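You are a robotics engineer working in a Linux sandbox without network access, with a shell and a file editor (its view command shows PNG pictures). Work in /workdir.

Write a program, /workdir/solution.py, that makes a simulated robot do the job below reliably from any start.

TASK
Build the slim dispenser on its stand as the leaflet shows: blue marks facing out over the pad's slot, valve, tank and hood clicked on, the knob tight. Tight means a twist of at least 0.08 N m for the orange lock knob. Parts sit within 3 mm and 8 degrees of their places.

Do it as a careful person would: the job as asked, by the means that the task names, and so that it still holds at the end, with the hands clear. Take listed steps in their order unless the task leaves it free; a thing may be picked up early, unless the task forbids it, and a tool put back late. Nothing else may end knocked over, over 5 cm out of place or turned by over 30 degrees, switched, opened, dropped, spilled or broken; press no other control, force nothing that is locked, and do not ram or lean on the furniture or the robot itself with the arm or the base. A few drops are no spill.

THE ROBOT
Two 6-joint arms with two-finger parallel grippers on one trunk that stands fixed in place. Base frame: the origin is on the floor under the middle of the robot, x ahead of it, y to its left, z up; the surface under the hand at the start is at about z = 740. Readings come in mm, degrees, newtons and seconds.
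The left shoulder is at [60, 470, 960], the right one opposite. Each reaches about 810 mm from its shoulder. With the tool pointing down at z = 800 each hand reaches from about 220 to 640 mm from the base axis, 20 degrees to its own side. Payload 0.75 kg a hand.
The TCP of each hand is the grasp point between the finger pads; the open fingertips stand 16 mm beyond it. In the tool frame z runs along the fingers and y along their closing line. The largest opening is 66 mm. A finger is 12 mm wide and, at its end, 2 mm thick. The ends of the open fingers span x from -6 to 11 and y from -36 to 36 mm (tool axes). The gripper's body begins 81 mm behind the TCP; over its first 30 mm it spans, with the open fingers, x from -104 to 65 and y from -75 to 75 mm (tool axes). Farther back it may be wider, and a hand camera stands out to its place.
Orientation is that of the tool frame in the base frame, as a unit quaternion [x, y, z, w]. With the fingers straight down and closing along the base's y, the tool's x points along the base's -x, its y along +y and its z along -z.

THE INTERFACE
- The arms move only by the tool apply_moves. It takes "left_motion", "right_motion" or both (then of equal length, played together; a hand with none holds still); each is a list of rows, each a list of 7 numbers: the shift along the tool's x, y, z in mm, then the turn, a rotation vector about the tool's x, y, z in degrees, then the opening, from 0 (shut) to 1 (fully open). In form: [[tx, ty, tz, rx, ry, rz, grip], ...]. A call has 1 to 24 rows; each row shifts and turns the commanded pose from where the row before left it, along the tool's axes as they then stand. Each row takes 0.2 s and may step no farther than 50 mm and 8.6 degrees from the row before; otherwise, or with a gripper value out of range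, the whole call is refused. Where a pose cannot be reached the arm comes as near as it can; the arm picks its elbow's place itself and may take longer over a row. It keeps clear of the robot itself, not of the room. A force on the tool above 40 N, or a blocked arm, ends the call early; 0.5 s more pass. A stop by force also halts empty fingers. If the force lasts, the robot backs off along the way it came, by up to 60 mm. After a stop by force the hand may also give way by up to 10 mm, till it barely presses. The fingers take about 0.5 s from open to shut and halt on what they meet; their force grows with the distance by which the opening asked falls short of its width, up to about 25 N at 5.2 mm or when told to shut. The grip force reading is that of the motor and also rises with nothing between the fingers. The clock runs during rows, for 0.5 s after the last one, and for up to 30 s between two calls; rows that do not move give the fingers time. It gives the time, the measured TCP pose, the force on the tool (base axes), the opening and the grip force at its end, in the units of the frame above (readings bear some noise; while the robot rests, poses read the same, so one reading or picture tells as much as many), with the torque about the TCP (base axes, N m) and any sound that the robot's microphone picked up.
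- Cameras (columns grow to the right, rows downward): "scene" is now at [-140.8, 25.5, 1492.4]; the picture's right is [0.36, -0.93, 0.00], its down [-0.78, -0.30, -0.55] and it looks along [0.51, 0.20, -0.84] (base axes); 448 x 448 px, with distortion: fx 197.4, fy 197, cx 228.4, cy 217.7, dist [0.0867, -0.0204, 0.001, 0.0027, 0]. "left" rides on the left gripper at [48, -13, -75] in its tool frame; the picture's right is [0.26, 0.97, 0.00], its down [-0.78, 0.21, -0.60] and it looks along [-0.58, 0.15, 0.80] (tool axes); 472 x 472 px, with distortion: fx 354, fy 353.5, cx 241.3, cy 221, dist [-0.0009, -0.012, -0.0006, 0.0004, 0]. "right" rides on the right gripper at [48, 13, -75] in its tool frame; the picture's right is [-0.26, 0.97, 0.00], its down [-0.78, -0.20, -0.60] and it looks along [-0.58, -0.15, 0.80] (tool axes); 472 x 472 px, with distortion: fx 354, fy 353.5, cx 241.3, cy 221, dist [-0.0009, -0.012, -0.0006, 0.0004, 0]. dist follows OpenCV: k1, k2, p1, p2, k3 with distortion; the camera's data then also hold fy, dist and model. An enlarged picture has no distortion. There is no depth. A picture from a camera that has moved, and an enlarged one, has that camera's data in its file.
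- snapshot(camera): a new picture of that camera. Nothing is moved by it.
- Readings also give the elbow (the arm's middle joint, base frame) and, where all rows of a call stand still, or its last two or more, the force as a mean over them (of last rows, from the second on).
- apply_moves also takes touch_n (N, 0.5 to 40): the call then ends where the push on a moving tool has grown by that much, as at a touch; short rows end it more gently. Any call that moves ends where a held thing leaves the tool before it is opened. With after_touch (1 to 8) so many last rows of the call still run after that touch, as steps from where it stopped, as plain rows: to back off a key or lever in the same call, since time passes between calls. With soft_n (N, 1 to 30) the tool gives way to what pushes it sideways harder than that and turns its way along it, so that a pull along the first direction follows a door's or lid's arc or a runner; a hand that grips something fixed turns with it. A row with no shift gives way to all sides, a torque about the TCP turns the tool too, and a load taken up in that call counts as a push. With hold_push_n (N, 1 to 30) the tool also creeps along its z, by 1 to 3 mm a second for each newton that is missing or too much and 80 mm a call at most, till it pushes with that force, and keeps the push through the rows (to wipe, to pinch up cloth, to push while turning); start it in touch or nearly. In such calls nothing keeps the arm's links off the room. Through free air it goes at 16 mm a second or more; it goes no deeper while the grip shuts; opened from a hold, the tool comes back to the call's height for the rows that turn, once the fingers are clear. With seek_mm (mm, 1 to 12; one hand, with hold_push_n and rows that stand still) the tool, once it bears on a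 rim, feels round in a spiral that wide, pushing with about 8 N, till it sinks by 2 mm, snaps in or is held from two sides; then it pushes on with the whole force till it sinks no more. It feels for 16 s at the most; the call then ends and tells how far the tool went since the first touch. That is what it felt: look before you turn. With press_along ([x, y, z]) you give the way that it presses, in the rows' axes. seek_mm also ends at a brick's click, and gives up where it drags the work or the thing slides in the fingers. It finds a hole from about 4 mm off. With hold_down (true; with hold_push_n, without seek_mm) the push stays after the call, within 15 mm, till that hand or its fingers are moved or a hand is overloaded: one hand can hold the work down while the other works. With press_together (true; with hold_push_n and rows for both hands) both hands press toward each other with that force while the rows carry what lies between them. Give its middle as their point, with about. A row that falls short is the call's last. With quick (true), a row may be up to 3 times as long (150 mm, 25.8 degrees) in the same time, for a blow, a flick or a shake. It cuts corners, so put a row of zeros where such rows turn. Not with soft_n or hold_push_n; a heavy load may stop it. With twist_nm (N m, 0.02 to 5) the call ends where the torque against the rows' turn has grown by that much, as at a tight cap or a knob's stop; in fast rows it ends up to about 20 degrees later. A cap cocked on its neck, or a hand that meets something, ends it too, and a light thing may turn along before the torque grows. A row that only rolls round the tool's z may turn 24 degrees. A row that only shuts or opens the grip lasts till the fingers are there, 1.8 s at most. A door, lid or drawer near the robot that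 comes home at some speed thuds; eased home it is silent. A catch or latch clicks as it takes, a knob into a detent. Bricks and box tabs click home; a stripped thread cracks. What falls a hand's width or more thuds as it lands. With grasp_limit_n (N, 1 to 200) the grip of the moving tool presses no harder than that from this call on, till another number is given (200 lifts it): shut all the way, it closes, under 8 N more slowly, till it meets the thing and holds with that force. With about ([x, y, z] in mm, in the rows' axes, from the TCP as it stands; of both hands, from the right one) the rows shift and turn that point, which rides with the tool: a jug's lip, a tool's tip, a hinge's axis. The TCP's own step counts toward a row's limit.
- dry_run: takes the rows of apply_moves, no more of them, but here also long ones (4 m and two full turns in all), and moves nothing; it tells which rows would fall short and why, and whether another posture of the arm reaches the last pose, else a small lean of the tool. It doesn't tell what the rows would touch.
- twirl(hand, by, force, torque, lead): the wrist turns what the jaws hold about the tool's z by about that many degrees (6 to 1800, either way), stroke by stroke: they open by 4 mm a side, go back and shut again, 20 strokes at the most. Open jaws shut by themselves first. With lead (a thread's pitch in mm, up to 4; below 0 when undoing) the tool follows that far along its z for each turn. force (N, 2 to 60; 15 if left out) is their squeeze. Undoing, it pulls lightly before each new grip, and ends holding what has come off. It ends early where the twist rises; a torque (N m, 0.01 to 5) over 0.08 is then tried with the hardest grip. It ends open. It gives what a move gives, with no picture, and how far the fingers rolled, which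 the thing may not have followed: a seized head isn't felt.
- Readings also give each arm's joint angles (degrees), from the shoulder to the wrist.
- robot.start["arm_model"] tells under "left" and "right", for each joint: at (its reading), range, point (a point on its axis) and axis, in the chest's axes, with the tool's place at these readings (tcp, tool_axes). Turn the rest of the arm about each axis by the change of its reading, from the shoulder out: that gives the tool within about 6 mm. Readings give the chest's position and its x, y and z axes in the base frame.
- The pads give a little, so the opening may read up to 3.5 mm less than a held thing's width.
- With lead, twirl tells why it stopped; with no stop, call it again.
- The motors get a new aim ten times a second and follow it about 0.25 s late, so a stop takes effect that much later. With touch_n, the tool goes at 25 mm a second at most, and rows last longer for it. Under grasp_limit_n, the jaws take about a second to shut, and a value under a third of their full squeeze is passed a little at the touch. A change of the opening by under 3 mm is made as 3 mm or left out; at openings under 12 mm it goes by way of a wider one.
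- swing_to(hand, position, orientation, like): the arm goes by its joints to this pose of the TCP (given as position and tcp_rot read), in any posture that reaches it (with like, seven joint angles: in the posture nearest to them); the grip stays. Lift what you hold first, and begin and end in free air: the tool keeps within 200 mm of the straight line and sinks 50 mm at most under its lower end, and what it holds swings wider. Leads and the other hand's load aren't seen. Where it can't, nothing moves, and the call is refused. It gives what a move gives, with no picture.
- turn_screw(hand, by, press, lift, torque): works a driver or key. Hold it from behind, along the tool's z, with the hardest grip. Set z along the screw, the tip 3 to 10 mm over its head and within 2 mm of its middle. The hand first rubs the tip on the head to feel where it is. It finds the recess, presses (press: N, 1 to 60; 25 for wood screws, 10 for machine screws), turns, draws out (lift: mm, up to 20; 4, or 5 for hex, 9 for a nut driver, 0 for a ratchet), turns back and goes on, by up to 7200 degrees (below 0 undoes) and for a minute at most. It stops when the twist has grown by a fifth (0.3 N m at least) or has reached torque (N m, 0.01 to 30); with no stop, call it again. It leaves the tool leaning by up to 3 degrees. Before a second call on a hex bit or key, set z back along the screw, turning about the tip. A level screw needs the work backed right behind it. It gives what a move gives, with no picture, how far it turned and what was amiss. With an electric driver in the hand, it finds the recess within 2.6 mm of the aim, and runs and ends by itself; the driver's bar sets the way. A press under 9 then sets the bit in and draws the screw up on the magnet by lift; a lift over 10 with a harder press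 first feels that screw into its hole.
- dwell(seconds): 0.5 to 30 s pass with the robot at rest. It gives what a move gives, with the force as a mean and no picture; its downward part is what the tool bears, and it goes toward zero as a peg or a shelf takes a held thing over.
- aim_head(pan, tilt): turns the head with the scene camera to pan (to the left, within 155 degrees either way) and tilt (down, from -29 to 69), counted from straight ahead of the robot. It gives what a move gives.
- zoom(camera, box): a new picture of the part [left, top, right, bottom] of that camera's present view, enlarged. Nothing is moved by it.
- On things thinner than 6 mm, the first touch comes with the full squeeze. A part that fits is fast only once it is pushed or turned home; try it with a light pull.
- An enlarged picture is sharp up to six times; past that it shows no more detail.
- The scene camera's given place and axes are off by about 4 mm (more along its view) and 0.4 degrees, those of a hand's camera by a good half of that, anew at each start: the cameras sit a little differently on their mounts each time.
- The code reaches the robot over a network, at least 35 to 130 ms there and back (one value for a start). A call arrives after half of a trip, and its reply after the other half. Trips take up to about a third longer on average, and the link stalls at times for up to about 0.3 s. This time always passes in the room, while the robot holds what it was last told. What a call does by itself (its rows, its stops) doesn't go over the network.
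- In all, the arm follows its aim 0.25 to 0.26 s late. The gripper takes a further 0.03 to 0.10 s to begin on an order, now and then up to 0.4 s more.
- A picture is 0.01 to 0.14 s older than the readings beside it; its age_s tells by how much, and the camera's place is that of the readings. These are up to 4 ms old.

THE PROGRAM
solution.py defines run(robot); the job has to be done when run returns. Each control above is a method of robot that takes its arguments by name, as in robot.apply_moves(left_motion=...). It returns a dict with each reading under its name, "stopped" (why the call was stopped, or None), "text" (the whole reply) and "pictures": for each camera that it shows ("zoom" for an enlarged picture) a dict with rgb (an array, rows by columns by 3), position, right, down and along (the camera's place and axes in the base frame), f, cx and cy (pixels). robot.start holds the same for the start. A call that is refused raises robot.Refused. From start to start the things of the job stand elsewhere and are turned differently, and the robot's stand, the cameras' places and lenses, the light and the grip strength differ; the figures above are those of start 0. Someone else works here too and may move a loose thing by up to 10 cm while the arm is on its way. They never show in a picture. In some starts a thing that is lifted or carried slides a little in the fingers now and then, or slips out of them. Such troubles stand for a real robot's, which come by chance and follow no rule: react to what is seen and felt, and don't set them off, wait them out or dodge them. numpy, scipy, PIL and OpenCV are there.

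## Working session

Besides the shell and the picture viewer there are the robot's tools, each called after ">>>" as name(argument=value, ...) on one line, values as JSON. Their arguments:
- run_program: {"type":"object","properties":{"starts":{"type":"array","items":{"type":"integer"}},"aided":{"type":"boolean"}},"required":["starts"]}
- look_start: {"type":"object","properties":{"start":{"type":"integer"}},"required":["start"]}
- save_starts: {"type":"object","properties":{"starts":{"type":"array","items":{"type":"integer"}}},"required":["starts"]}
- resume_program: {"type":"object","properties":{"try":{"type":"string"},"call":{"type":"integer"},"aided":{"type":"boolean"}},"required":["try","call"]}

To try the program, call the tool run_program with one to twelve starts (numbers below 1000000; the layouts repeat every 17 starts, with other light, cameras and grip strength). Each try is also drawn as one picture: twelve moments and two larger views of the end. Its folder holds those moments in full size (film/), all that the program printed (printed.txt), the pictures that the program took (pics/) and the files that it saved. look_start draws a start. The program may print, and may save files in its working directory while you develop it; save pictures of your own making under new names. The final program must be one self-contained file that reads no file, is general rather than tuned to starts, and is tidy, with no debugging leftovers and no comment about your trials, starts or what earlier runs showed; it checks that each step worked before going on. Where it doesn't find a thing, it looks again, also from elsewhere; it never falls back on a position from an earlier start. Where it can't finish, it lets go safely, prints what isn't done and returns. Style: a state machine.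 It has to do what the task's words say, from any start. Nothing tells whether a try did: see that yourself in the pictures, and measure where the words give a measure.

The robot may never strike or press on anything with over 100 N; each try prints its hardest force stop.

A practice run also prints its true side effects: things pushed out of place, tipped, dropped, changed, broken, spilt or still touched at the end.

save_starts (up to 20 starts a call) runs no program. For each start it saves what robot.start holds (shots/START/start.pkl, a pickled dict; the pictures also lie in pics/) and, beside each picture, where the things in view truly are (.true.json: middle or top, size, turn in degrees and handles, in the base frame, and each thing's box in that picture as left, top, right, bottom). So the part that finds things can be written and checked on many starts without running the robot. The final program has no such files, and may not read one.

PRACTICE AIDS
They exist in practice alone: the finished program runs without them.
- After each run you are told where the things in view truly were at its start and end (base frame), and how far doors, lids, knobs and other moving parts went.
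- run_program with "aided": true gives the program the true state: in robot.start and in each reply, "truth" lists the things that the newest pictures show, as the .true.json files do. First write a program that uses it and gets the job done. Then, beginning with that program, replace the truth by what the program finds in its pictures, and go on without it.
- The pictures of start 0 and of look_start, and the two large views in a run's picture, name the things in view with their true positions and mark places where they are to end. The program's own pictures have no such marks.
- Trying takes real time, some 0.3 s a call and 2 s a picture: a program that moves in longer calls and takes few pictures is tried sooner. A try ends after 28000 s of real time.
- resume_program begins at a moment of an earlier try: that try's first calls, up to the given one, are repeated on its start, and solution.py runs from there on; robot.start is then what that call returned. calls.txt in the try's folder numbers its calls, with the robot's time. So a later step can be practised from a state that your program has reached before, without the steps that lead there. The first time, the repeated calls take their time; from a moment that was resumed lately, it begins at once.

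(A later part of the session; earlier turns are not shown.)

```bash
cd /workdir && wc -l src/*.py && ls
```

```text
   229 src/a_geom.py
   162 src/b_things.py
   312 src/c_vision.py
    71 src/d_kin.py
   166 src/e_arm.py
   135 src/f_belief.py
   175 src/g_hand.py
   229 src/h_world.py
   219 src/i_plan.py
   385 src/k_build.py
  2083 total
__pycache__
dev.py
ed.py
ex1.py
ex2.py
ex3.py
ex4.py
ex5.py
ex6.py
exlib.py
hook.py
kn.sh
lg.sh
lib0.py
m_finger.py
m_finger2.py
m_pad.py
m_parts.py
m_stand.py
mk.sh
mont.py
pics
pk.py
plot.py
runs
shots
solution.py
src
st.sh
start0
surv.py
t.py
t2.py
t3.py
t4.py
t5.py
t6.py
t7.py
t8.py
vs.py
x1.py
x2.py
x3.py
x4.py
x5.py
x6.py
```

```bash
cd /workdir && cat src/k_build.py
```

```text
# --------------------------------------------------------------------------- the job

SUPPORT = dict(nozzle='stand', pump='nozzle', valve='pump', tank='stand', pad='stand', strainer='tank', hood='tank', knob='hood')
RIM = dict(PASSING, tank=9, hood=6)     # how far above its seat a part meets the rim that it goes into or over
PROUD = dict(valve=1.5, tank=2, hood=1.5, knob=6.7)     # and how far it rests till it is clicked or screwed on
CLICKS = ('valve', 'tank', 'hood')
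TOPS = dict(                            # the opening and the height at which the fingertips press on a part
    nozzle=(17, 40), pump=(19, 36), valve=(0, 19), tank=(35, 151), pad=(0, 63), strainer=(31, 37), hood=(16, 24), knob=(0, 14))
BASE = np.array(list(product((-48, 33), (-28, 28), (29, 52))))          # the regions that are watched while a part goes on
TOP = np.array(list(product((-33, 33), (-28, 28), (160, 187))))
TWIST = 0.16                            # N m; twice what the knob needs
PATIENCE = 10                           # setbacks with one part before giving up


class Builder:
    """The state machine. Each state is a method that returns the next one."""

    def __init__(self, robot):
        self.world, self.refusal = World(robot), robot.Refused
        self.link, self.todo = self.world.link, list(PARTS)
        self.move = self.hand = self.part = self.shun = self.arc = self.trouble = None
        self.setbacks = self.pecks = self.presses = self.strokes = self.unheard = 0
        self.tight = False

    def run(self):
        state = self.wake
        while state:
            try:
                state = state()
            except (Setback, self.refusal) as trouble:
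                self.setbacks, self.trouble = self.setbacks + 1, trouble
                state = self.recover if self.setbacks < PATIENCE + 4 else None
        print('Not fitted: %s; %s.' % (', '.join(self.todo), self.trouble) if self.todo else 'The dispenser is built.')

    # ----------------------------------------------------------------------- finding and choosing

    def wake(self):
        for hand in self.world.hands:
            self.world.gauge(hand)
        return self.survey

    def survey(self):
        world = self.world
        for hand in world.hands:
            world.park(hand)
        if not self.todo or self.setbacks >= PATIENCE:
            return None
        world.search(world.panorama(), self.todo)
        return self.plan if world.things[self.todo[0]].found else self.scout

    def scout(self):
        """Looks for the next part with the hands' cameras, from over several places of the bench."""
        world = self.world
        for place in ((350, -170), (330, 50), (350, 270), (520, 200), (520, -110)):
            hand = world.hands[place[1] < 0]
            T = vantage(world, hand, np.array([(*place, TABLE)]), leans=(-15, 0, 15, 30), distances=(330, 400))
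            if T is not None:
                world.travel(hand, T)
                hand.drift()
                world.search(hand.lens.view(), [name for name in self.todo if not world.things[name].found])
                world.park(hand)
            if world.things[self.todo[0]].found:
                return self.plan
        raise Setback('the %s is nowhere to be seen' % self.todo[0])

    def plan(self):
        """Chooses the next move: of the next part, or else of a later one that is in its way."""
        world = self.world
        part = self.part = world.things[self.todo[0]]
        if self.mounted() and self.presses < 3:
            return self.wind if part.kind is KNOB and not self.tight else self.press
        self.shun, self.pecks, self.presses, self.strokes, self.tight = None, 0, 0, 0, False
        self.move = Planner(world, part, self.setbacks).first_move()
        for other in sorted(self.near(part, 120), key=lambda thing: np.linalg.norm(thing.middle - part.middle)):
            if self.move is None and other.name in self.todo and Planner(world, part, without=[other]).first_move():
                self.shun = part.middle
                self.move = Planner(world, other, self.setbacks, shun=self.shun).first_move()
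        if self.move is None:
            raise Setback('no hand can take the %s' % part.name)
        self.hand, self.part = self.move.hand, self.move.part
        return self.approach

    def near(self, part, reach):
        return [thing for thing in self.world.known([part]) if thing.name not in ('leaflet', 'neighbour')
                and np.linalg.norm(thing.middle - part.middle) < reach + thing.shape.radius]

    # ----------------------------------------------------------------------- picking up

    def gripping(self):
        """The tool's pose for the planned grip, as the part lies now."""
        return self.part.pose @ self.move.grip.pose

    def confirm(self, others=()):
        """Measures the part with the hand that is about to take it."""
        part = self.part
        part.found = bool(self.world.look(self.hand.lens, [part, *others], part.corners)[0])
        if not part.found or max(gap(part.pose, self.move.start)) > 30:
            raise Setback('the %s is not where it was' % part.name)

    def approach(self):
        self.hand.arm.set_opening(self.move.grip.opening)
        self.world.travel(self.hand, backed(self.gripping(), STANDOFF))
        self.part.loosen(lying_cover(2.0, 2.0), self.part.middle)
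        self.confirm(self.near(self.part, 50))
        return self.grasp

    def grasp(self):
        hand, part = self.hand, self.part
        hand.glide(backed(self.gripping(), 35))
        for back in (14, 3):
            self.confirm()
            hand.steer(backed(self.gripping(), back))
        self.confirm()
        for _ in range(3):
            hand.creep(self.gripping())
            if np.linalg.norm(hand.miss(self.gripping())) < 1.2:
                break
        hand.arm.touching = True
        hand.arm.set_opening(0, grasp_limit_n=200)
        if abs(hand.width - self.move.grip.width + 1.3) > 3:
            raise Setback('the fingers missed the %s' % part.name)
        hand.drift()
        hand.held, hand.held_width = part, hand.width
        part.hang_on(hand.tool)
        self.inspect()
        return self.lift

    def inspect(self):
        """Measures how the part sits in the fingers."""
        hand, part = self.hand, self.part
        for mm, degrees in ((1.0, 2.0), (4.0, 8.0)):
            part.loosen(spread(mm, degrees), apply(hand.pose, TIP))
            if self.world.look(hand.lens, [part])[0]:
                return
        raise Setback('the %s does not show in the fingers' % part.name)

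    def lift(self):
        self.hand.glide(raised(self.hand.pose, LIFT), 7)
        self.hand.arm.touching = False
        self.inspect()
        return self.carry

    # ----------------------------------------------------------------------- putting in place

    def support(self):
        return self.world.things[SUPPORT[self.part.name]]

    def seat(self):
        """Where the part belongs, going by the thing that it goes on."""
        return self.support().pose @ inv(self.support().kind.seat) @ self.part.kind.seat

    def offset(self):
        """How far the part is to the side of its seat and above it, in mm, and how far it is turned from it."""
        error, turns = inv(self.seat()) @ self.part.pose, self.part.kind.turns
        turned = min(gap(error, spin(z=a))[1] for a in turns) if turns else angle(error[:3, 2], UP)
        return np.hypot(error[0, 3], error[1, 3]), error[2, 3], turned

    def mounted(self):
        aside, height, turned = self.offset()
        return aside < 3 and turned < 7 and abs(height) < PROUD.get(self.part.name, 2) + 2.5

    def placing(self, height=0.0):
        """The tool's pose that holds the part so high over its goal. After misses, the aim circles round the seat."""
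        under = self.support() if self.move.seats else self.world.stand
        dither = turn(UP * 137 * self.pecks)[0] * np.clip(0.25 * (self.pecks - 2), 0, 0.9)
        return pose(dither + UP * height) @ under.pose @ inv(under.kind.seat) @ self.move.goal @ inv(self.part.local)

    def foot(self):
        return self.part.local[:3, 3]

    def miss(self, height=0.0):
        """From so high over its goal to where the foot of the part is."""
        return self.hand.miss(self.placing(height), self.foot())

    def carry(self):
        world, hand, part = self.world, self.hand, self.part
        move = Planner(world, part, shun=world.stand.middle if self.setbacks >= PATIENCE else self.shun).first_move()
        if move is None:
            raise Setback('there is no place for the %s' % part.name)
        self.move = move
        world.travel(hand, self.placing(PASSING[part.name] + 30 if move.seats else LIFT))
        self.inspect()
        if not move.seats:
            return self.set_down
        joint = apply(self.seat(), part.shape.points[::3] * (1, 1, 0) + UP * (RIM[part.name] + 2))
        self.watch()
        T = vantage(world, world.other(hand), joint, unit(joint.mean(0) - hand.camera.pose[:3, 3]), [part])
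        if T is not None:
            world.travel(world.other(hand), T)
        return self.align

    def watch(self):
        """Measures the part against what it goes on, with each camera that has them in sight; tells if any saw it."""
        world, part, support = self.world, self.part, self.support()
        site = apply(world.stand.pose, BASE if part.kind.seat[2, 3] < 100 else TOP)
        things = [part, support] + [world.stand] * (support is not world.stand)
        near = [hand for hand in world.hands if hand.lens.covers(part.middle) and gap(hand.camera.pose, part.pose)[0] < 450]
        return any([world.look(hand.lens, things, np.r_[part.corners, site])[0] for hand in near])

    def align(self):
        """Brings the part down to just over the rim, in line with it. The hood has next to no play."""
        hand, name = self.hand, self.part.name
        rim = RIM[name]
        for height in sorted({PASSING[name] + 17, rim + 17, rim + 10}, reverse=True):
            if height < self.miss()[2] + 2:
                self.watch()
                hand.steer(self.placing(height), self.foot())
        for _ in range(3):
            self.watch()
            error = twist_between(hand.pose, self.placing())[3:]
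            if np.linalg.norm(error) < 1.5 and (name != 'hood' or abs(error[2]) < 0.4):
                break
            hand.glide(self.placing(rim + 8), 6)
        hand.creep(self.placing(rim + 4), self.foot())
        self.watch()
        for _ in range(4):
            miss = self.miss(rim)
            if np.hypot(miss[0], miss[1]) < 0.7:
                break
            hand.creep(self.placing(rim + max(miss[2] - 0.5, 2)), self.foot())
        return self.insert

    def set_down(self):
        self.hand.glide(self.placing(12), 6)
        self.hand.descend(self.placing(), self.foot())
        return self.release

    def insert(self):
        """Lowers the part onto its seat. Where it lands on the rim instead, it is lifted off for another go."""
        hand, name = self.hand, self.part.name
        before, proud = self.miss()[2], PROUD.get(name, 0)
        hand.descend(self.placing(proud), self.foot(), RIM[name] - proud)
        hand.bear((4,))
        self.support().loosen(spread(0.3, 0.1), self.support().middle)
        self.inspect()
        self.watch()
        _, height, turned = self.offset()
        if height < proud + 1.8 and turned < 4:
            return self.click if name in CLICKS else self.release
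        hand.bear((0,))
        if height < min(before - 1.5, RIM[name] - 1.5):
            return self.insert
        hand.creep(self.placing(max(RIM[name] + 5, height + 4)), self.foot())
        hand.arm.touching = False
        self.pecks += 1
        if self.pecks % 8 == 0:
            raise Setback('the %s does not go in' % name)
        return self.align

    def click(self):
        self.hand.bear((10, 16, 22), self.latched)
        self.hand.bear((1,))
        return self.release

    def release(self):
        hand, part = self.hand, self.part
        hand.held = None
        part.hang_on(self.world.stand)
        hand.arm.set_opening(hand.held_width + 14)
        hand.withdraw()
        if not self.move.seats:
            part.loosen(spread(1.5, 2.0), part.middle)
        return self.verify if self.move.seats else self.survey

    # ----------------------------------------------------------------------- making fast

    def latched(self):
        """Whether as many catches were heard to hold as there should be by now."""
        wanted = sum(name not in self.todo[1:] for name in CLICKS)
        return self.link.snaps - self.link.pops + self.unheard >= wanted

    def reach_top(self, height, opening):
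        """Brings the handiest hand near to the part where it sits."""
        world, point = self.world, apply(self.part.pose, UP * height)
        hand, self.arc = widest_arc(world, self.part, point, opening)
        self.hand = hand
        world.park(world.other(hand))
        hand.arm.set_opening(opening)
        world.travel(hand, backed(pose(point) @ self.arc[len(self.arc) // 2], 45))
        self.review()

    def review(self):
        """Measures the part anew where it sits."""
        for thing, doubt in ((self.support(), spread(0.5, 0.2)), (self.part, spread(1.5, 1.5))):
            if thing is not self.world.stand:
                thing.loosen(doubt, thing.middle)
        self.part.found = self.watch()
        if not self.part.found or not self.mounted():
            raise Setback('the %s is not on its seat' % self.part.name)

    def press(self):
        """Presses the part home with the fingertips, and all that lies under it."""
        opening, height = TOPS[self.part.name]
        self.presses += 1
        self.reach_top(height, opening)
        hand, T = self.hand, self.arc[len(self.arc) // 2]
        edge = TIP + (5 * (T[2, 0] < -0.1), 0, 0)

        def touching(above):
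            return pose(apply(self.part.pose, UP * height) + UP * above - apply(T, edge)) @ T

        hand.glide(touching(10), 8)
        self.watch()
        hand.creep(touching(4), edge)
        hand.descend(touching(0), edge)
        if self.part.name in PROUD:
            hand.bear((6, 11, 16, 21, 26)[:3 + self.presses], self.latched)
        else:
            hand.bear((8,))
        hand.glide(raised(hand.pose, 15), 15)
        hand.withdraw()
        return self.verify

    def around(self, T):
        return pose(apply(self.part.pose, UP * 6)) @ T

    def wind(self):
        self.reach_top(6, 42)
        self.hand.glide(self.around(self.arc[len(self.arc) // 2]), 8)
        self.hand.circle([self.around(T) for T in self.arc[len(self.arc) // 2::-1]])
        return self.stroke

    def stroke(self):
        """Turns the knob by one arc: lightly while it runs free, and firmly once it is down."""
        hand = self.hand
        self.strokes += 1
        self.review()
        firm = self.offset()[1] < 0.8 or self.strokes % 25 == 0
        for _ in range(2):
            if np.linalg.norm(hand.miss(self.around(self.arc[0]))) > 0.6:
                hand.creep(self.around(self.arc[0]))
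        hand.arm.touching = True
        hand.arm.set_opening(0, grasp_limit_n=14 if firm else LIGHT)
        path = [hand.as_read(raised(self.around(T), -i / len(self.arc))) for i, T in enumerate(self.arc)]
        stop = hand.arm.follow(path[1:], **(dict(twist_nm=TWIST) if firm else {}))
        self.tight = firm and stop is not None and self.offset()[1] < 1.5
        hand.arm.set_opening(42)
        hand.arm.touching = False
        if self.tight:
            hand.withdraw()
            return self.verify
        if self.strokes % 50 == 0:
            raise Setback('the knob does not get tight')
        here = min(range(len(path)), key=lambda i: np.abs(path[i] - hand.arm.q).sum())
        hand.circle([self.around(T) for T in self.arc[here::-1]])
        return self.stroke

    def verify(self):
        """Goes on to the next part only when this one is seen to be home and heard to be fast."""
        part = self.part
        self.review()
        if part.kind is KNOB and not self.tight:
            return self.wind
        fast = self.latched() or part.name not in PROUD or self.presses > 1
        if self.offset()[1] > 1.3 or not fast:
            raise Setback('the %s is not home' % part.name)
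        if part.name in PROUD:
            self.unheard = sum(name not in self.todo[1:] for name in CLICKS) - self.link.snaps + self.link.pops
        part.put(self.world.stand.pose @ part.kind.seat, spread(0.4, 0.3), self.world.stand)
        self.todo.remove(part.name)
        self.setbacks = self.presses = 0
        return self.survey

    # ----------------------------------------------------------------------- setbacks

    def recover(self):
        """Carries on with a part that is still in the fingers; else backs the hands off and looks at everything anew."""
        world = self.world
        for hand in world.hands:
            if hand.held and hand.width < hand.held_width - 2.5:
                hand.held.found, hand.held = False, None
            if hand.held:
                world.park(world.other(hand))
                return self.lift
            if hand.arm.touching or world.clearance(hand, hand.q, hand.width) < 10:
                hand.arm.set_opening(hand.width + 14)
                hand.withdraw()
        return self.survey


def run(robot):
    Builder(robot).run()
LIGHT = 1.5
```

```bash
cd /workdir && cat src/e_arm.py src/f_belief.py src/g_hand.py
```

```text
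# --------------------------------------------------------------------------- moving an arm

STIFFNESS = np.array([1.5, 3.8, 3.2, 0.5, 1.0, 0.3])        # N m per degree
JITTER = np.diag([0.45, 0.45, 0.45, 0.2, 0.2, 0.2]) ** 2    # the error that each move brings anew


class Setback(Exception):
    """A step did not work out; the state machine decides how to go on."""


def nudged(T, twist):
    return pose(T[:3, 3] + twist[:3], turn(twist[3:]) @ T[:3, :3])


def twist_between(A, B):
    return np.r_[B[:3, 3] - A[:3, 3], turn_of(B @ inv(A))]


def line(A, B, mm=35.0, degrees=7.0):
    far, turned = gap(A, B)
    n = int(max(1, np.ceil(far / mm), np.ceil(turned / degrees)))
    return [blend(A, B, (i + 1) / n) for i in range(n)]


class Link:
    """The robot with its newest reading. A catch snaps as it takes and pops as it lets go; both are counted."""

    def __init__(self, robot):
        self.robot, self.reading, self.snaps, self.pops = robot, robot.start, 0, 0

    def call(self, control, **arguments):
        self.reading = getattr(self.robot, control)(**arguments)
        for row in self.reading['text'].split('\n'):
            if row.startswith('heard'):
                self.snaps, self.pops = self.snaps + row.count('snap'), self.pops + row.count('pop')
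        return self.reading

    def snapshot(self, camera):
        return self.robot.snapshot(camera=camera)['pictures'][camera]

    def zoom(self, camera, box):
        return self.robot.zoom(camera=camera, box=[int(round(v)) for v in box])['pictures']['zoom']


class Arm:
    """Moves one arm in terms of its readings. Each joint trails its aim by a steady sag and by the slack of its
    friction, on the side that it last came from; both are learnt as it goes, while the tool touches nothing."""

    def __init__(self, link, side):
        self.link, self.side = link, side
        self.chain = Chain(link.robot.start['arm_model'][side], chest_of(link.robot.start))
        self.aim, self.solved = self.read, (None, None)
        self.sag, self.scale, self.ways = np.zeros(6), np.ones(6), np.zeros(6)
        self.cover = np.diag(np.r_[np.full(6, 0.4), np.full(6, 0.2)] ** 2)
        self.grip, self.touching = min(self.width / WIDEST, 1.0), False

    def reading(self, name):
        return np.array(self.link.reading[self.side + '_' + name], float)

    @property
    def read(self):
        return tool_of(self.link.reading, self.side)

    @property
    def width(self):
        return float(self.reading('grip_width'))

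    @property
    def force(self):
        return self.reading('wrist_force')

    @property
    def q(self):
        if self.solved[0] is not self.link.reading:
            q = self.chain.solve(self.read)
            self.solved = self.link.reading, self.reading('joint angles')[TURNING] if np.isnan(q).any() else q
        return self.solved[1]

    def friction(self, q):
        """Degrees by which each moving joint usually trails its aim; the shoulder's share grows with its load."""
        wrist = apply(self.chain.tool(q), self.chain.wrist) - self.chain.shoulder
        return np.array([0.26, 0.1 + 0.0015 * np.hypot(wrist[0], wrist[1]), 0.42, 0.15, 0.1, 0.15])

    def lead(self, q, ways):
        return self.sag + self.scale * self.friction(q) * ways

    def aim_for(self, q, lead):
        return nudged(self.chain.tool(q), self.chain.jacobian(q) @ lead)

    def learn(self, moved):
        J = self.chain.jacobian(self.q)
        slopes = np.c_[J, J * self.friction(self.q) * self.ways]
        self.cover += np.diag(np.r_[np.full(6, min(0.035 + 0.012 * moved, 0.4)), np.full(6, 0.01)] ** 2)
        gain = self.cover @ slopes.T @ np.linalg.inv(slopes @ self.cover @ slopes.T + JITTER)
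        step = gain @ (twist_between(self.read, self.aim) - J @ self.lead(self.q, self.ways))
        self.sag, self.scale = self.sag + step[:6], np.clip(self.scale + step[6:], 0.5, 1.8)
        self.cover -= gain @ slopes @ self.cover

    def send(self, aims, **options):
        """Plays the poses as rows. Returns why the robot ended early, or None."""
        poses = []
        for T in aims:
            poses += line(poses[-1] if poses else self.aim, T, 49.0, 8.5)
        for first in range(0, len(poses), 24):
            rows = []
            for T in poses[first:first + 24]:
                step = inv(self.aim) @ T
                rows.append([*map(float, step[:3, 3]), *map(float, turn_of(step)), float(self.grip)])
                self.aim = T
            reply = self.link.call('apply_moves', **{self.side + '_motion': rows}, **options)
            trouble = reply['stopped'] or next((l for l in reply['text'].split('\n') if 'out of reach' in l), None)
            if trouble:
                self.aim, self.sag, self.ways = self.read, np.zeros(6), np.zeros(6)
                self.cover[:6, :6] += np.eye(6) * 0.5 ** 2
                return trouble
        return None

    def follow(self, postures, **options):
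        """Takes the joints through the postures."""
        start = last = self.q
        aims = []
        for q in postures:
            self.ways = np.where(np.abs(q - last) > 0.005, np.sign(q - last), self.ways)
            aims.append(self.aim_for(q, self.lead(q, self.ways)))
            last = q
        trouble = self.send(aims, **options)
        if not trouble and not self.touching:
            self.learn(np.abs(self.q - start)[:3].sum() + 0.2 * np.abs(self.q - start)[3:].sum())
        return trouble

    def creep(self, point, step, mm):
        """Moves a point of the tool by a small step. The aim is only shifted, as that is far more exact than turning
        it; the shift is the one that works out best once each joint has taken up its slack."""
        J, band = self.chain.jacobian(self.q), self.scale * self.friction(self.q)
        effect = (lever(self.read[:3, :3] @ point) @ J)[:3] * np.array([[1], [1], [0.4]])
        doubt = (0.12 * band) ** 2 * (effect ** 2).sum(0)
        grid = np.array(list(product(np.linspace(-1, 1, 13), repeat=3)))
        best = step
        for reach in (24, 8, 2.5, 0.8, 0.2):
            shifts = best + reach * grid
            taut = self.ways + shifts @ np.linalg.inv(J)[:, :3].T / band
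            ways = np.clip(taut, -1, 1)
            miss = ((taut - ways) * band) @ effect.T - step * (1, 1, 0.4)
            chosen = np.argmin((miss ** 2).sum(1) + (ways - self.ways) ** 2 @ doubt + 1e-3 * (shifts ** 2).sum(1))
            best = shifts[chosen]
        self.ways = ways[chosen]
        rows = int(np.linalg.norm(step) / mm) + 1
        return self.send([pose(best * (i + 1) / rows) @ self.aim for i in range(rows)])

    def push(self, force, rows=4):
        """Builds up a force (N, base frame) where the tool is, by giving each joint the deflection that it takes."""
        torque = np.degrees(self.chain.jacobian(self.q)[:3].T @ force) / 1000
        self.ways, self.touching = np.clip(torque / (0.3 * STIFFNESS * self.friction(self.q)), -1, 1), True
        aim = self.aim_for(self.q, self.lead(self.q, self.ways) + torque / STIFFNESS)
        return self.send([blend(self.aim, aim, (i + 1) / rows) for i in range(rows)])

    def sweep(self, q_from, q_to, mm=35.0):
        """Postures along the straight way in joint space, a row apart."""
        probe = [self.chain.tool(q_from + s * (q_to - q_from)) for s in np.linspace(0, 1, 9)]
        steps = np.array([gap(a, b) for a, b in zip(probe, probe[1:])]).max(0) * 8
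        n = int(max(1, np.ceil(steps[0] / mm), np.ceil(steps[1] / 7.0)))
        return list(np.linspace(q_from, q_to, n + 1)[1:])

    def set_opening(self, mm, **options):
        self.grip = float(np.clip(mm / WIDEST, 0, 1))
        return self.send([self.aim], **options)


# --------------------------------------------------------------------------- what is known, and how well

def lever(arm):
    """Carries a shift and turn over to a point that lies `arm` away."""
    M = np.eye(6)
    M[:3, 3:] = np.radians(np.cross(arm, np.eye(3)))
    return M


def spread(mm, degrees):
    return np.diag(np.r_[np.ones(3) * mm, np.ones(3) * degrees] ** 2)


class Belief:
    """One Kalman filter over the errors of all frames: cameras, joints, tools and things."""

    def __init__(self):
        self.frames, self.cover = [], np.zeros((0, 0))

    def enrol(self, frame, cover):
        self.frames.append(frame)
        self.cover = np.pad(self.cover, (0, 6))
        self.cover[-6:, -6:] = cover
        return slice(len(self.cover) - 6, len(self.cover))

    def slopes(self, frame, pivot):
        """How a frame shifts and turns at the pivot with each of the errors."""
        J = np.zeros((6, len(self.cover)))
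        while isinstance(frame, Frame):
            J[:, frame.slot] = frame.slopes(pivot)
            frame = frame.parent
        return J

    def between(self, frame, other, pivot):
        J = self.slopes(frame, pivot) - self.slopes(other, pivot)
        return J, J @ self.cover @ J.T

    def absorb(self, frame, view, shape, fit):
        """Takes in a fit of the shape that belongs to the frame."""
        middle = apply(fit.pose, shape.middle)
        ray, depth = unit(middle - view.eye), np.linalg.norm(middle - view.eye)
        floor = spread(0.15, np.degrees(0.15 / shape.radius))
        floor[:3, :3] += np.outer(ray, ray) * (0.12 * depth / shape.radius) ** 2
        damping = np.linalg.inv(np.eye(6) + fit.weight @ floor)
        weight, pull = damping @ fit.weight, damping @ fit.pull
        J, cover = self.between(frame, view.frame, middle)
        gain = self.cover @ J.T @ np.linalg.inv(np.eye(6) + weight @ cover)
        seen, done = inv(view.camera) @ fit.pose, np.zeros(len(self.cover))
        for _ in range(3):
            step = gain @ (weight @ (change(shape, frame.pose, view.camera @ seen) + J @ done) + pull) - done
            for each in self.frames:
                each.correct(step[each.slot])
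            done += step
        self.cover -= gain @ weight @ J @ self.cover
        self.cover = (self.cover + self.cover.T) / 2


class Frame:
    """A pose relative to a parent (None: the base frame) whose error the belief tracks, in its own axes."""

    def __init__(self, belief, local, parent, cover):
        self.belief, self.local, self.parent = belief, local, parent
        self.slot = belief.enrol(self, cover)

    @property
    def pose(self):
        return self.local if self.parent is None else self.parent.pose @ self.local

    def slopes(self, pivot):
        T = self.pose
        return lever(pivot - T[:3, 3]) @ np.kron(np.eye(2), T[:3, :3])

    def correct(self, step):
        self.local = self.local @ pose(step[:3], turn(step[3:]))

    def loosen(self, cover, pivot):
        """Adds doubt, given in the base frame's axes about the pivot."""
        own = np.linalg.inv(self.slopes(pivot))
        self.belief.cover[self.slot, self.slot] += own @ cover @ own.T

    def fade(self, share):
        self.belief.cover[self.slot] *= share
        self.belief.cover[:, self.slot] *= share

    def hang_on(self, parent):
        """Makes the frame go along with another parent from now on."""
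        T, belief = self.pose, self.belief
        rows = np.linalg.solve(self.slopes(T[:3, 3]), belief.between(self, parent, T[:3, 3])[0])
        belief.cover[self.slot] = rows @ belief.cover
        belief.cover[:, self.slot] = belief.cover @ rows.T
        self.parent, self.local = parent, T if parent is None else inv(parent.pose) @ T


class Joints(Frame):
    """The tool as the joint readings place it, once each joint's own offset is added."""

    def __init__(self, belief, arm):
        super().__init__(belief, None, None, np.diag([1.0, 1.0, 1.5, 2.5, 2.5, 2.5]) ** 2)
        self.arm, self.offsets, self.known = arm, np.zeros(6), (None, None)

    @property
    def pose(self):
        q = self.arm.q + self.offsets
        if not np.array_equal(q, self.known[0]):
            self.known = q, self.arm.chain.tool(q)
        return self.known[1]

    def slopes(self, pivot):
        return lever(pivot - self.pose[:3, 3]) @ self.arm.chain.jacobian(self.arm.q + self.offsets)

    def correct(self, step):
        self.offsets = self.offsets + step


class Thing(Frame):
    def __init__(self, belief, name, kind):
        super().__init__(belief, np.eye(4), None, np.zeros((6, 6)))
        self.name, self.kind, self.shape, self.found = name, kind, kind.shape, False

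    @property
    def middle(self):
        return apply(self.pose, self.shape.middle)

    @property
    def corners(self):
        low, high = self.shape.low, self.shape.high
        return apply(self.pose, [(x, y, z) for x in (low[0], high[0]) for y in (low[1], high[1]) for z in (low[2], high[2])])

    def put(self, T, cover, parent=None):
        """Forgets what was known and starts anew from this pose."""
        self.parent, self.local, self.found = parent, T if parent is None else inv(parent.pose) @ T, True
        self.fade(0.0)
        self.loosen(cover, self.middle)


# --------------------------------------------------------------------------- a hand with its camera

FLEX = spread(1.8, 0.6)                 # what the joints' offsets leave unexplained
BODY_SHAPE = Shape([moved(block(*solid.half[:2], -solid.half[2], solid.half[2], 'dark'), solid.placed) for solid in BODY])
LIMB_SHAPE = Shape([block(35, 35, -20, 325, 'dark')])


class Hand:
    """One arm in terms of where its tool truly is."""

    def __init__(self, link, belief, side):
        self.link, self.side, self.arm = link, side, Arm(link, side)
        self.chain = self.arm.chain
        self.joints = Joints(belief, self.arm)
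        self.tool = Frame(belief, np.eye(4), self.joints, FLEX)
        picture = link.robot.start['pictures'][side]
        self.camera = Frame(belief, inv(self.arm.read) @ camera_of(picture), self.tool, spread(2.4, 0.25))
        self.lens = Lens(link, side, picture, self.camera)
        self.low, self.high = (self.chain.limits + (5, -5)).T
        self.low[[2, 4]] = 20, 14
        self.held, self.held_width, self.drifted_at = None, 0.0, self.arm.read
        self.home = self.chain.solve(leaning(self.chain.shoulder + (230, 0, 75), 0, 0))

    @property
    def pose(self):
        return self.tool.pose

    @property
    def q(self):
        return self.arm.q + self.joints.offsets

    @property
    def width(self):
        return round(self.arm.width, 1)

    def posture(self, T):
        """True joint angles for a true pose, or None where the arm cannot take it."""
        q = self.chain.solve(T @ inv(self.tool.local))
        return q if self.allows(q) else None

    def allows(self, q):
        return ((self.low < q - self.joints.offsets) & (q - self.joints.offsets < self.high)).all(-1)

    def strain(self, T):
        """How awkward one pose or many are for the arm, from 0 to infinity."""
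        q = self.chain.solve(T @ inv(self.tool.local))
        near = np.maximum(self.low + (10, 15, 50, 70, 25, 25) - q, q - self.high + (10, 10, 25, 70, 12, 25))
        return np.where(self.allows(q), (np.maximum(near / (10, 10, 20, 40, 15, 20), 0) ** 2).sum(-1), np.inf)

    def at(self, q):
        return self.chain.tool(q) @ self.tool.local

    def skeleton(self, q):
        """Shoulder, elbow and wrist."""
        moves = self.chain.links(q)
        return np.array([apply(moves[i], self.chain.points[i]) for i in (1, 2, 4)])

    def spheres(self, q):
        """Centres and radii of balls that enclose the arm and its gripper."""
        shoulder, elbow, wrist = self.skeleton(q)
        gripper = apply(self.at(q), [(0, 40, -100), (0, -40, -100), (-65, 0, -120), (35, 0, -100), (0, 0, -45), (0, 0, -5)])
        centres = np.r_[np.linspace(shoulder, elbow, 6), np.linspace(elbow, wrist, 7)[1:], gripper]
        return centres, np.r_[np.full(12, 45.0), 52, 52, 58, 48, 55, 38]

    def blockers(self, own_view):
        fingers = [(finger_shape(self.width), self.pose)]
        if own_view:
            return fingers
        joints = self.skeleton(self.q)
        limbs = [(LIMB_SHAPE, pose(a, align(UP, b - a))) for a, b in zip(joints, joints[1:])]
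        return fingers + [(BODY_SHAPE, self.pose)] + limbs

    def drift(self):
        """Lets go of what was known about the flex, by as much as the arm has moved."""
        mm, degrees = gap(self.drifted_at, self.arm.read)
        if mm + degrees > 0.3:
            kept = np.exp(-(mm / 200 + degrees / 40) ** 2 / 2 - 0.002 - mm / 3000)
            self.tool.fade(kept)
            self.tool.belief.cover[self.tool.slot, self.tool.slot] += (1 - kept ** 2) * FLEX
            self.tool.local, self.drifted_at = blend(np.eye(4), self.tool.local, kept), self.arm.read

    def as_read(self, T):
        q = self.chain.solve(T @ inv(self.tool.local))
        if np.isnan(q).any():
            raise Setback('a pose lies out of reach')
        return q - self.joints.offsets

    def checked(self, trouble):
        if self.held and self.arm.width < self.held_width - 2.5:
            raise Setback('the %s slipped out' % self.held.name)
        if trouble:
            raise Setback('the %s arm was stopped: %s' % (self.side, trouble))

    def glide(self, T, mm=12.0):
        """A straight move."""
        self.checked(self.arm.follow([self.as_read(P) for P in line(self.pose, T, mm, mm / 3)]))

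    def circle(self, poses):
        self.checked(self.arm.follow([self.as_read(T) for T in poses]))

    def creep(self, T, point=TIP, mm=4.0):
        """A short move that brings a point of the tool to where the pose has it."""
        self.checked(self.arm.creep(point, -self.miss(T, point), mm))

    def steer(self, T, point=TIP):
        """Creeps to a pose, or glides where the tool also has to turn."""
        if gap(self.pose, T)[1] > 1.2:
            self.glide(T, 6)
        else:
            self.creep(T, point)

    def descend(self, T, point, rim=0.0):
        """Lets a point of the tool down to where a pose has it, or till it gets no further. The steps are short round
        the height of the rim; below that the tool is guided, and only large errors to the side are steered against."""
        self.arm.touching, owed = True, 0.0
        for _ in range(24):
            miss = self.miss(T, point)
            if miss[2] < -1.5 or owed > (2 if miss[2] < rim + 1 else 6):
                break
            step, aside = np.clip(abs(miss[2] - rim) - 1.5, 1.5, np.clip(miss[2] + 1, 1.5, 5)), miss * (1, 1, 0)
            if miss[2] < rim - 1:
                aside *= max(1 - 1.3 / max(np.linalg.norm(aside), 0.1), 0)
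            self.creep(pose(-aside - UP * step) @ self.pose, point)
            owed = max(0.8 * owed + step - (miss[2] - self.miss(T, point)[2]) - 0.15 * step, 0)

    def bear(self, forces, enough=lambda: False):
        """Pushes down with one force after the other, as long as the tool stays on what it bears on."""
        start = self.pose
        for force in forces:
            self.checked(self.arm.push(-UP * force))
            if enough() or gap(start, self.pose)[0] > 9:
                break

    def withdraw(self):
        """Backs the tool off along its z, as far as the arm allows."""
        ends = [backed(self.pose, mm) for mm in (60, 45, 30, 15)]
        self.glide(next((T for T in ends if self.posture(T) is not None), self.pose))
        self.arm.touching = False

    def miss(self, T, point=TIP):
        """From where a pose has a point of the tool to where it is."""
        return apply(self.pose, point) - apply(T, point)

    def swing(self, route):
        """A move through the postures of a route."""
        stops = [self.arm.q] + [q - self.joints.offsets for q in route]
        self.checked(self.arm.follow([q for a, b in zip(stops, stops[1:]) for q in self.arm.sweep(a, b, 22.0 if self.held else 35.0)]))


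class Lens:
    """Takes enlarged pictures of given places."""

    def __init__(self, link, name, picture, frame):
        self.link, self.name, self.frame = link, name, frame
        self.f, self.centre, self.size = picture['f'], np.array([picture['cx'], picture['cy']]), len(picture['rgb'])

    def pixels(self, points):
        local = apply(inv(self.frame.pose), points)
        return self.centre + self.f * local[..., :2] / np.maximum(local[..., 2:], 1.0)

    def covers(self, point):
        return bool((np.abs(self.pixels(point) - self.size / 2) < self.size / 2).all())

    def view(self, points=None, margin=0.0):
        """A picture of the points with so many mm round them; of everything where none are given."""
        low, high = np.zeros(2), np.full(2, self.size)
        if points is not None:
            uv = self.pixels(points)
            extra = self.f * margin / np.linalg.norm(points - self.frame.pose[:3, 3], axis=1).min()
            low, high = np.clip(uv.min(0) - extra, 0, self.size), np.clip(uv.max(0) + extra, 0, self.size)
        half = max((high - low).max(), self.size / 6) / 2
        middle = np.clip((low + high) / 2, half, self.size - half)
        return View(self.link.zoom(self.name, [*(middle - half), *(middle + half)]), self.frame)
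```

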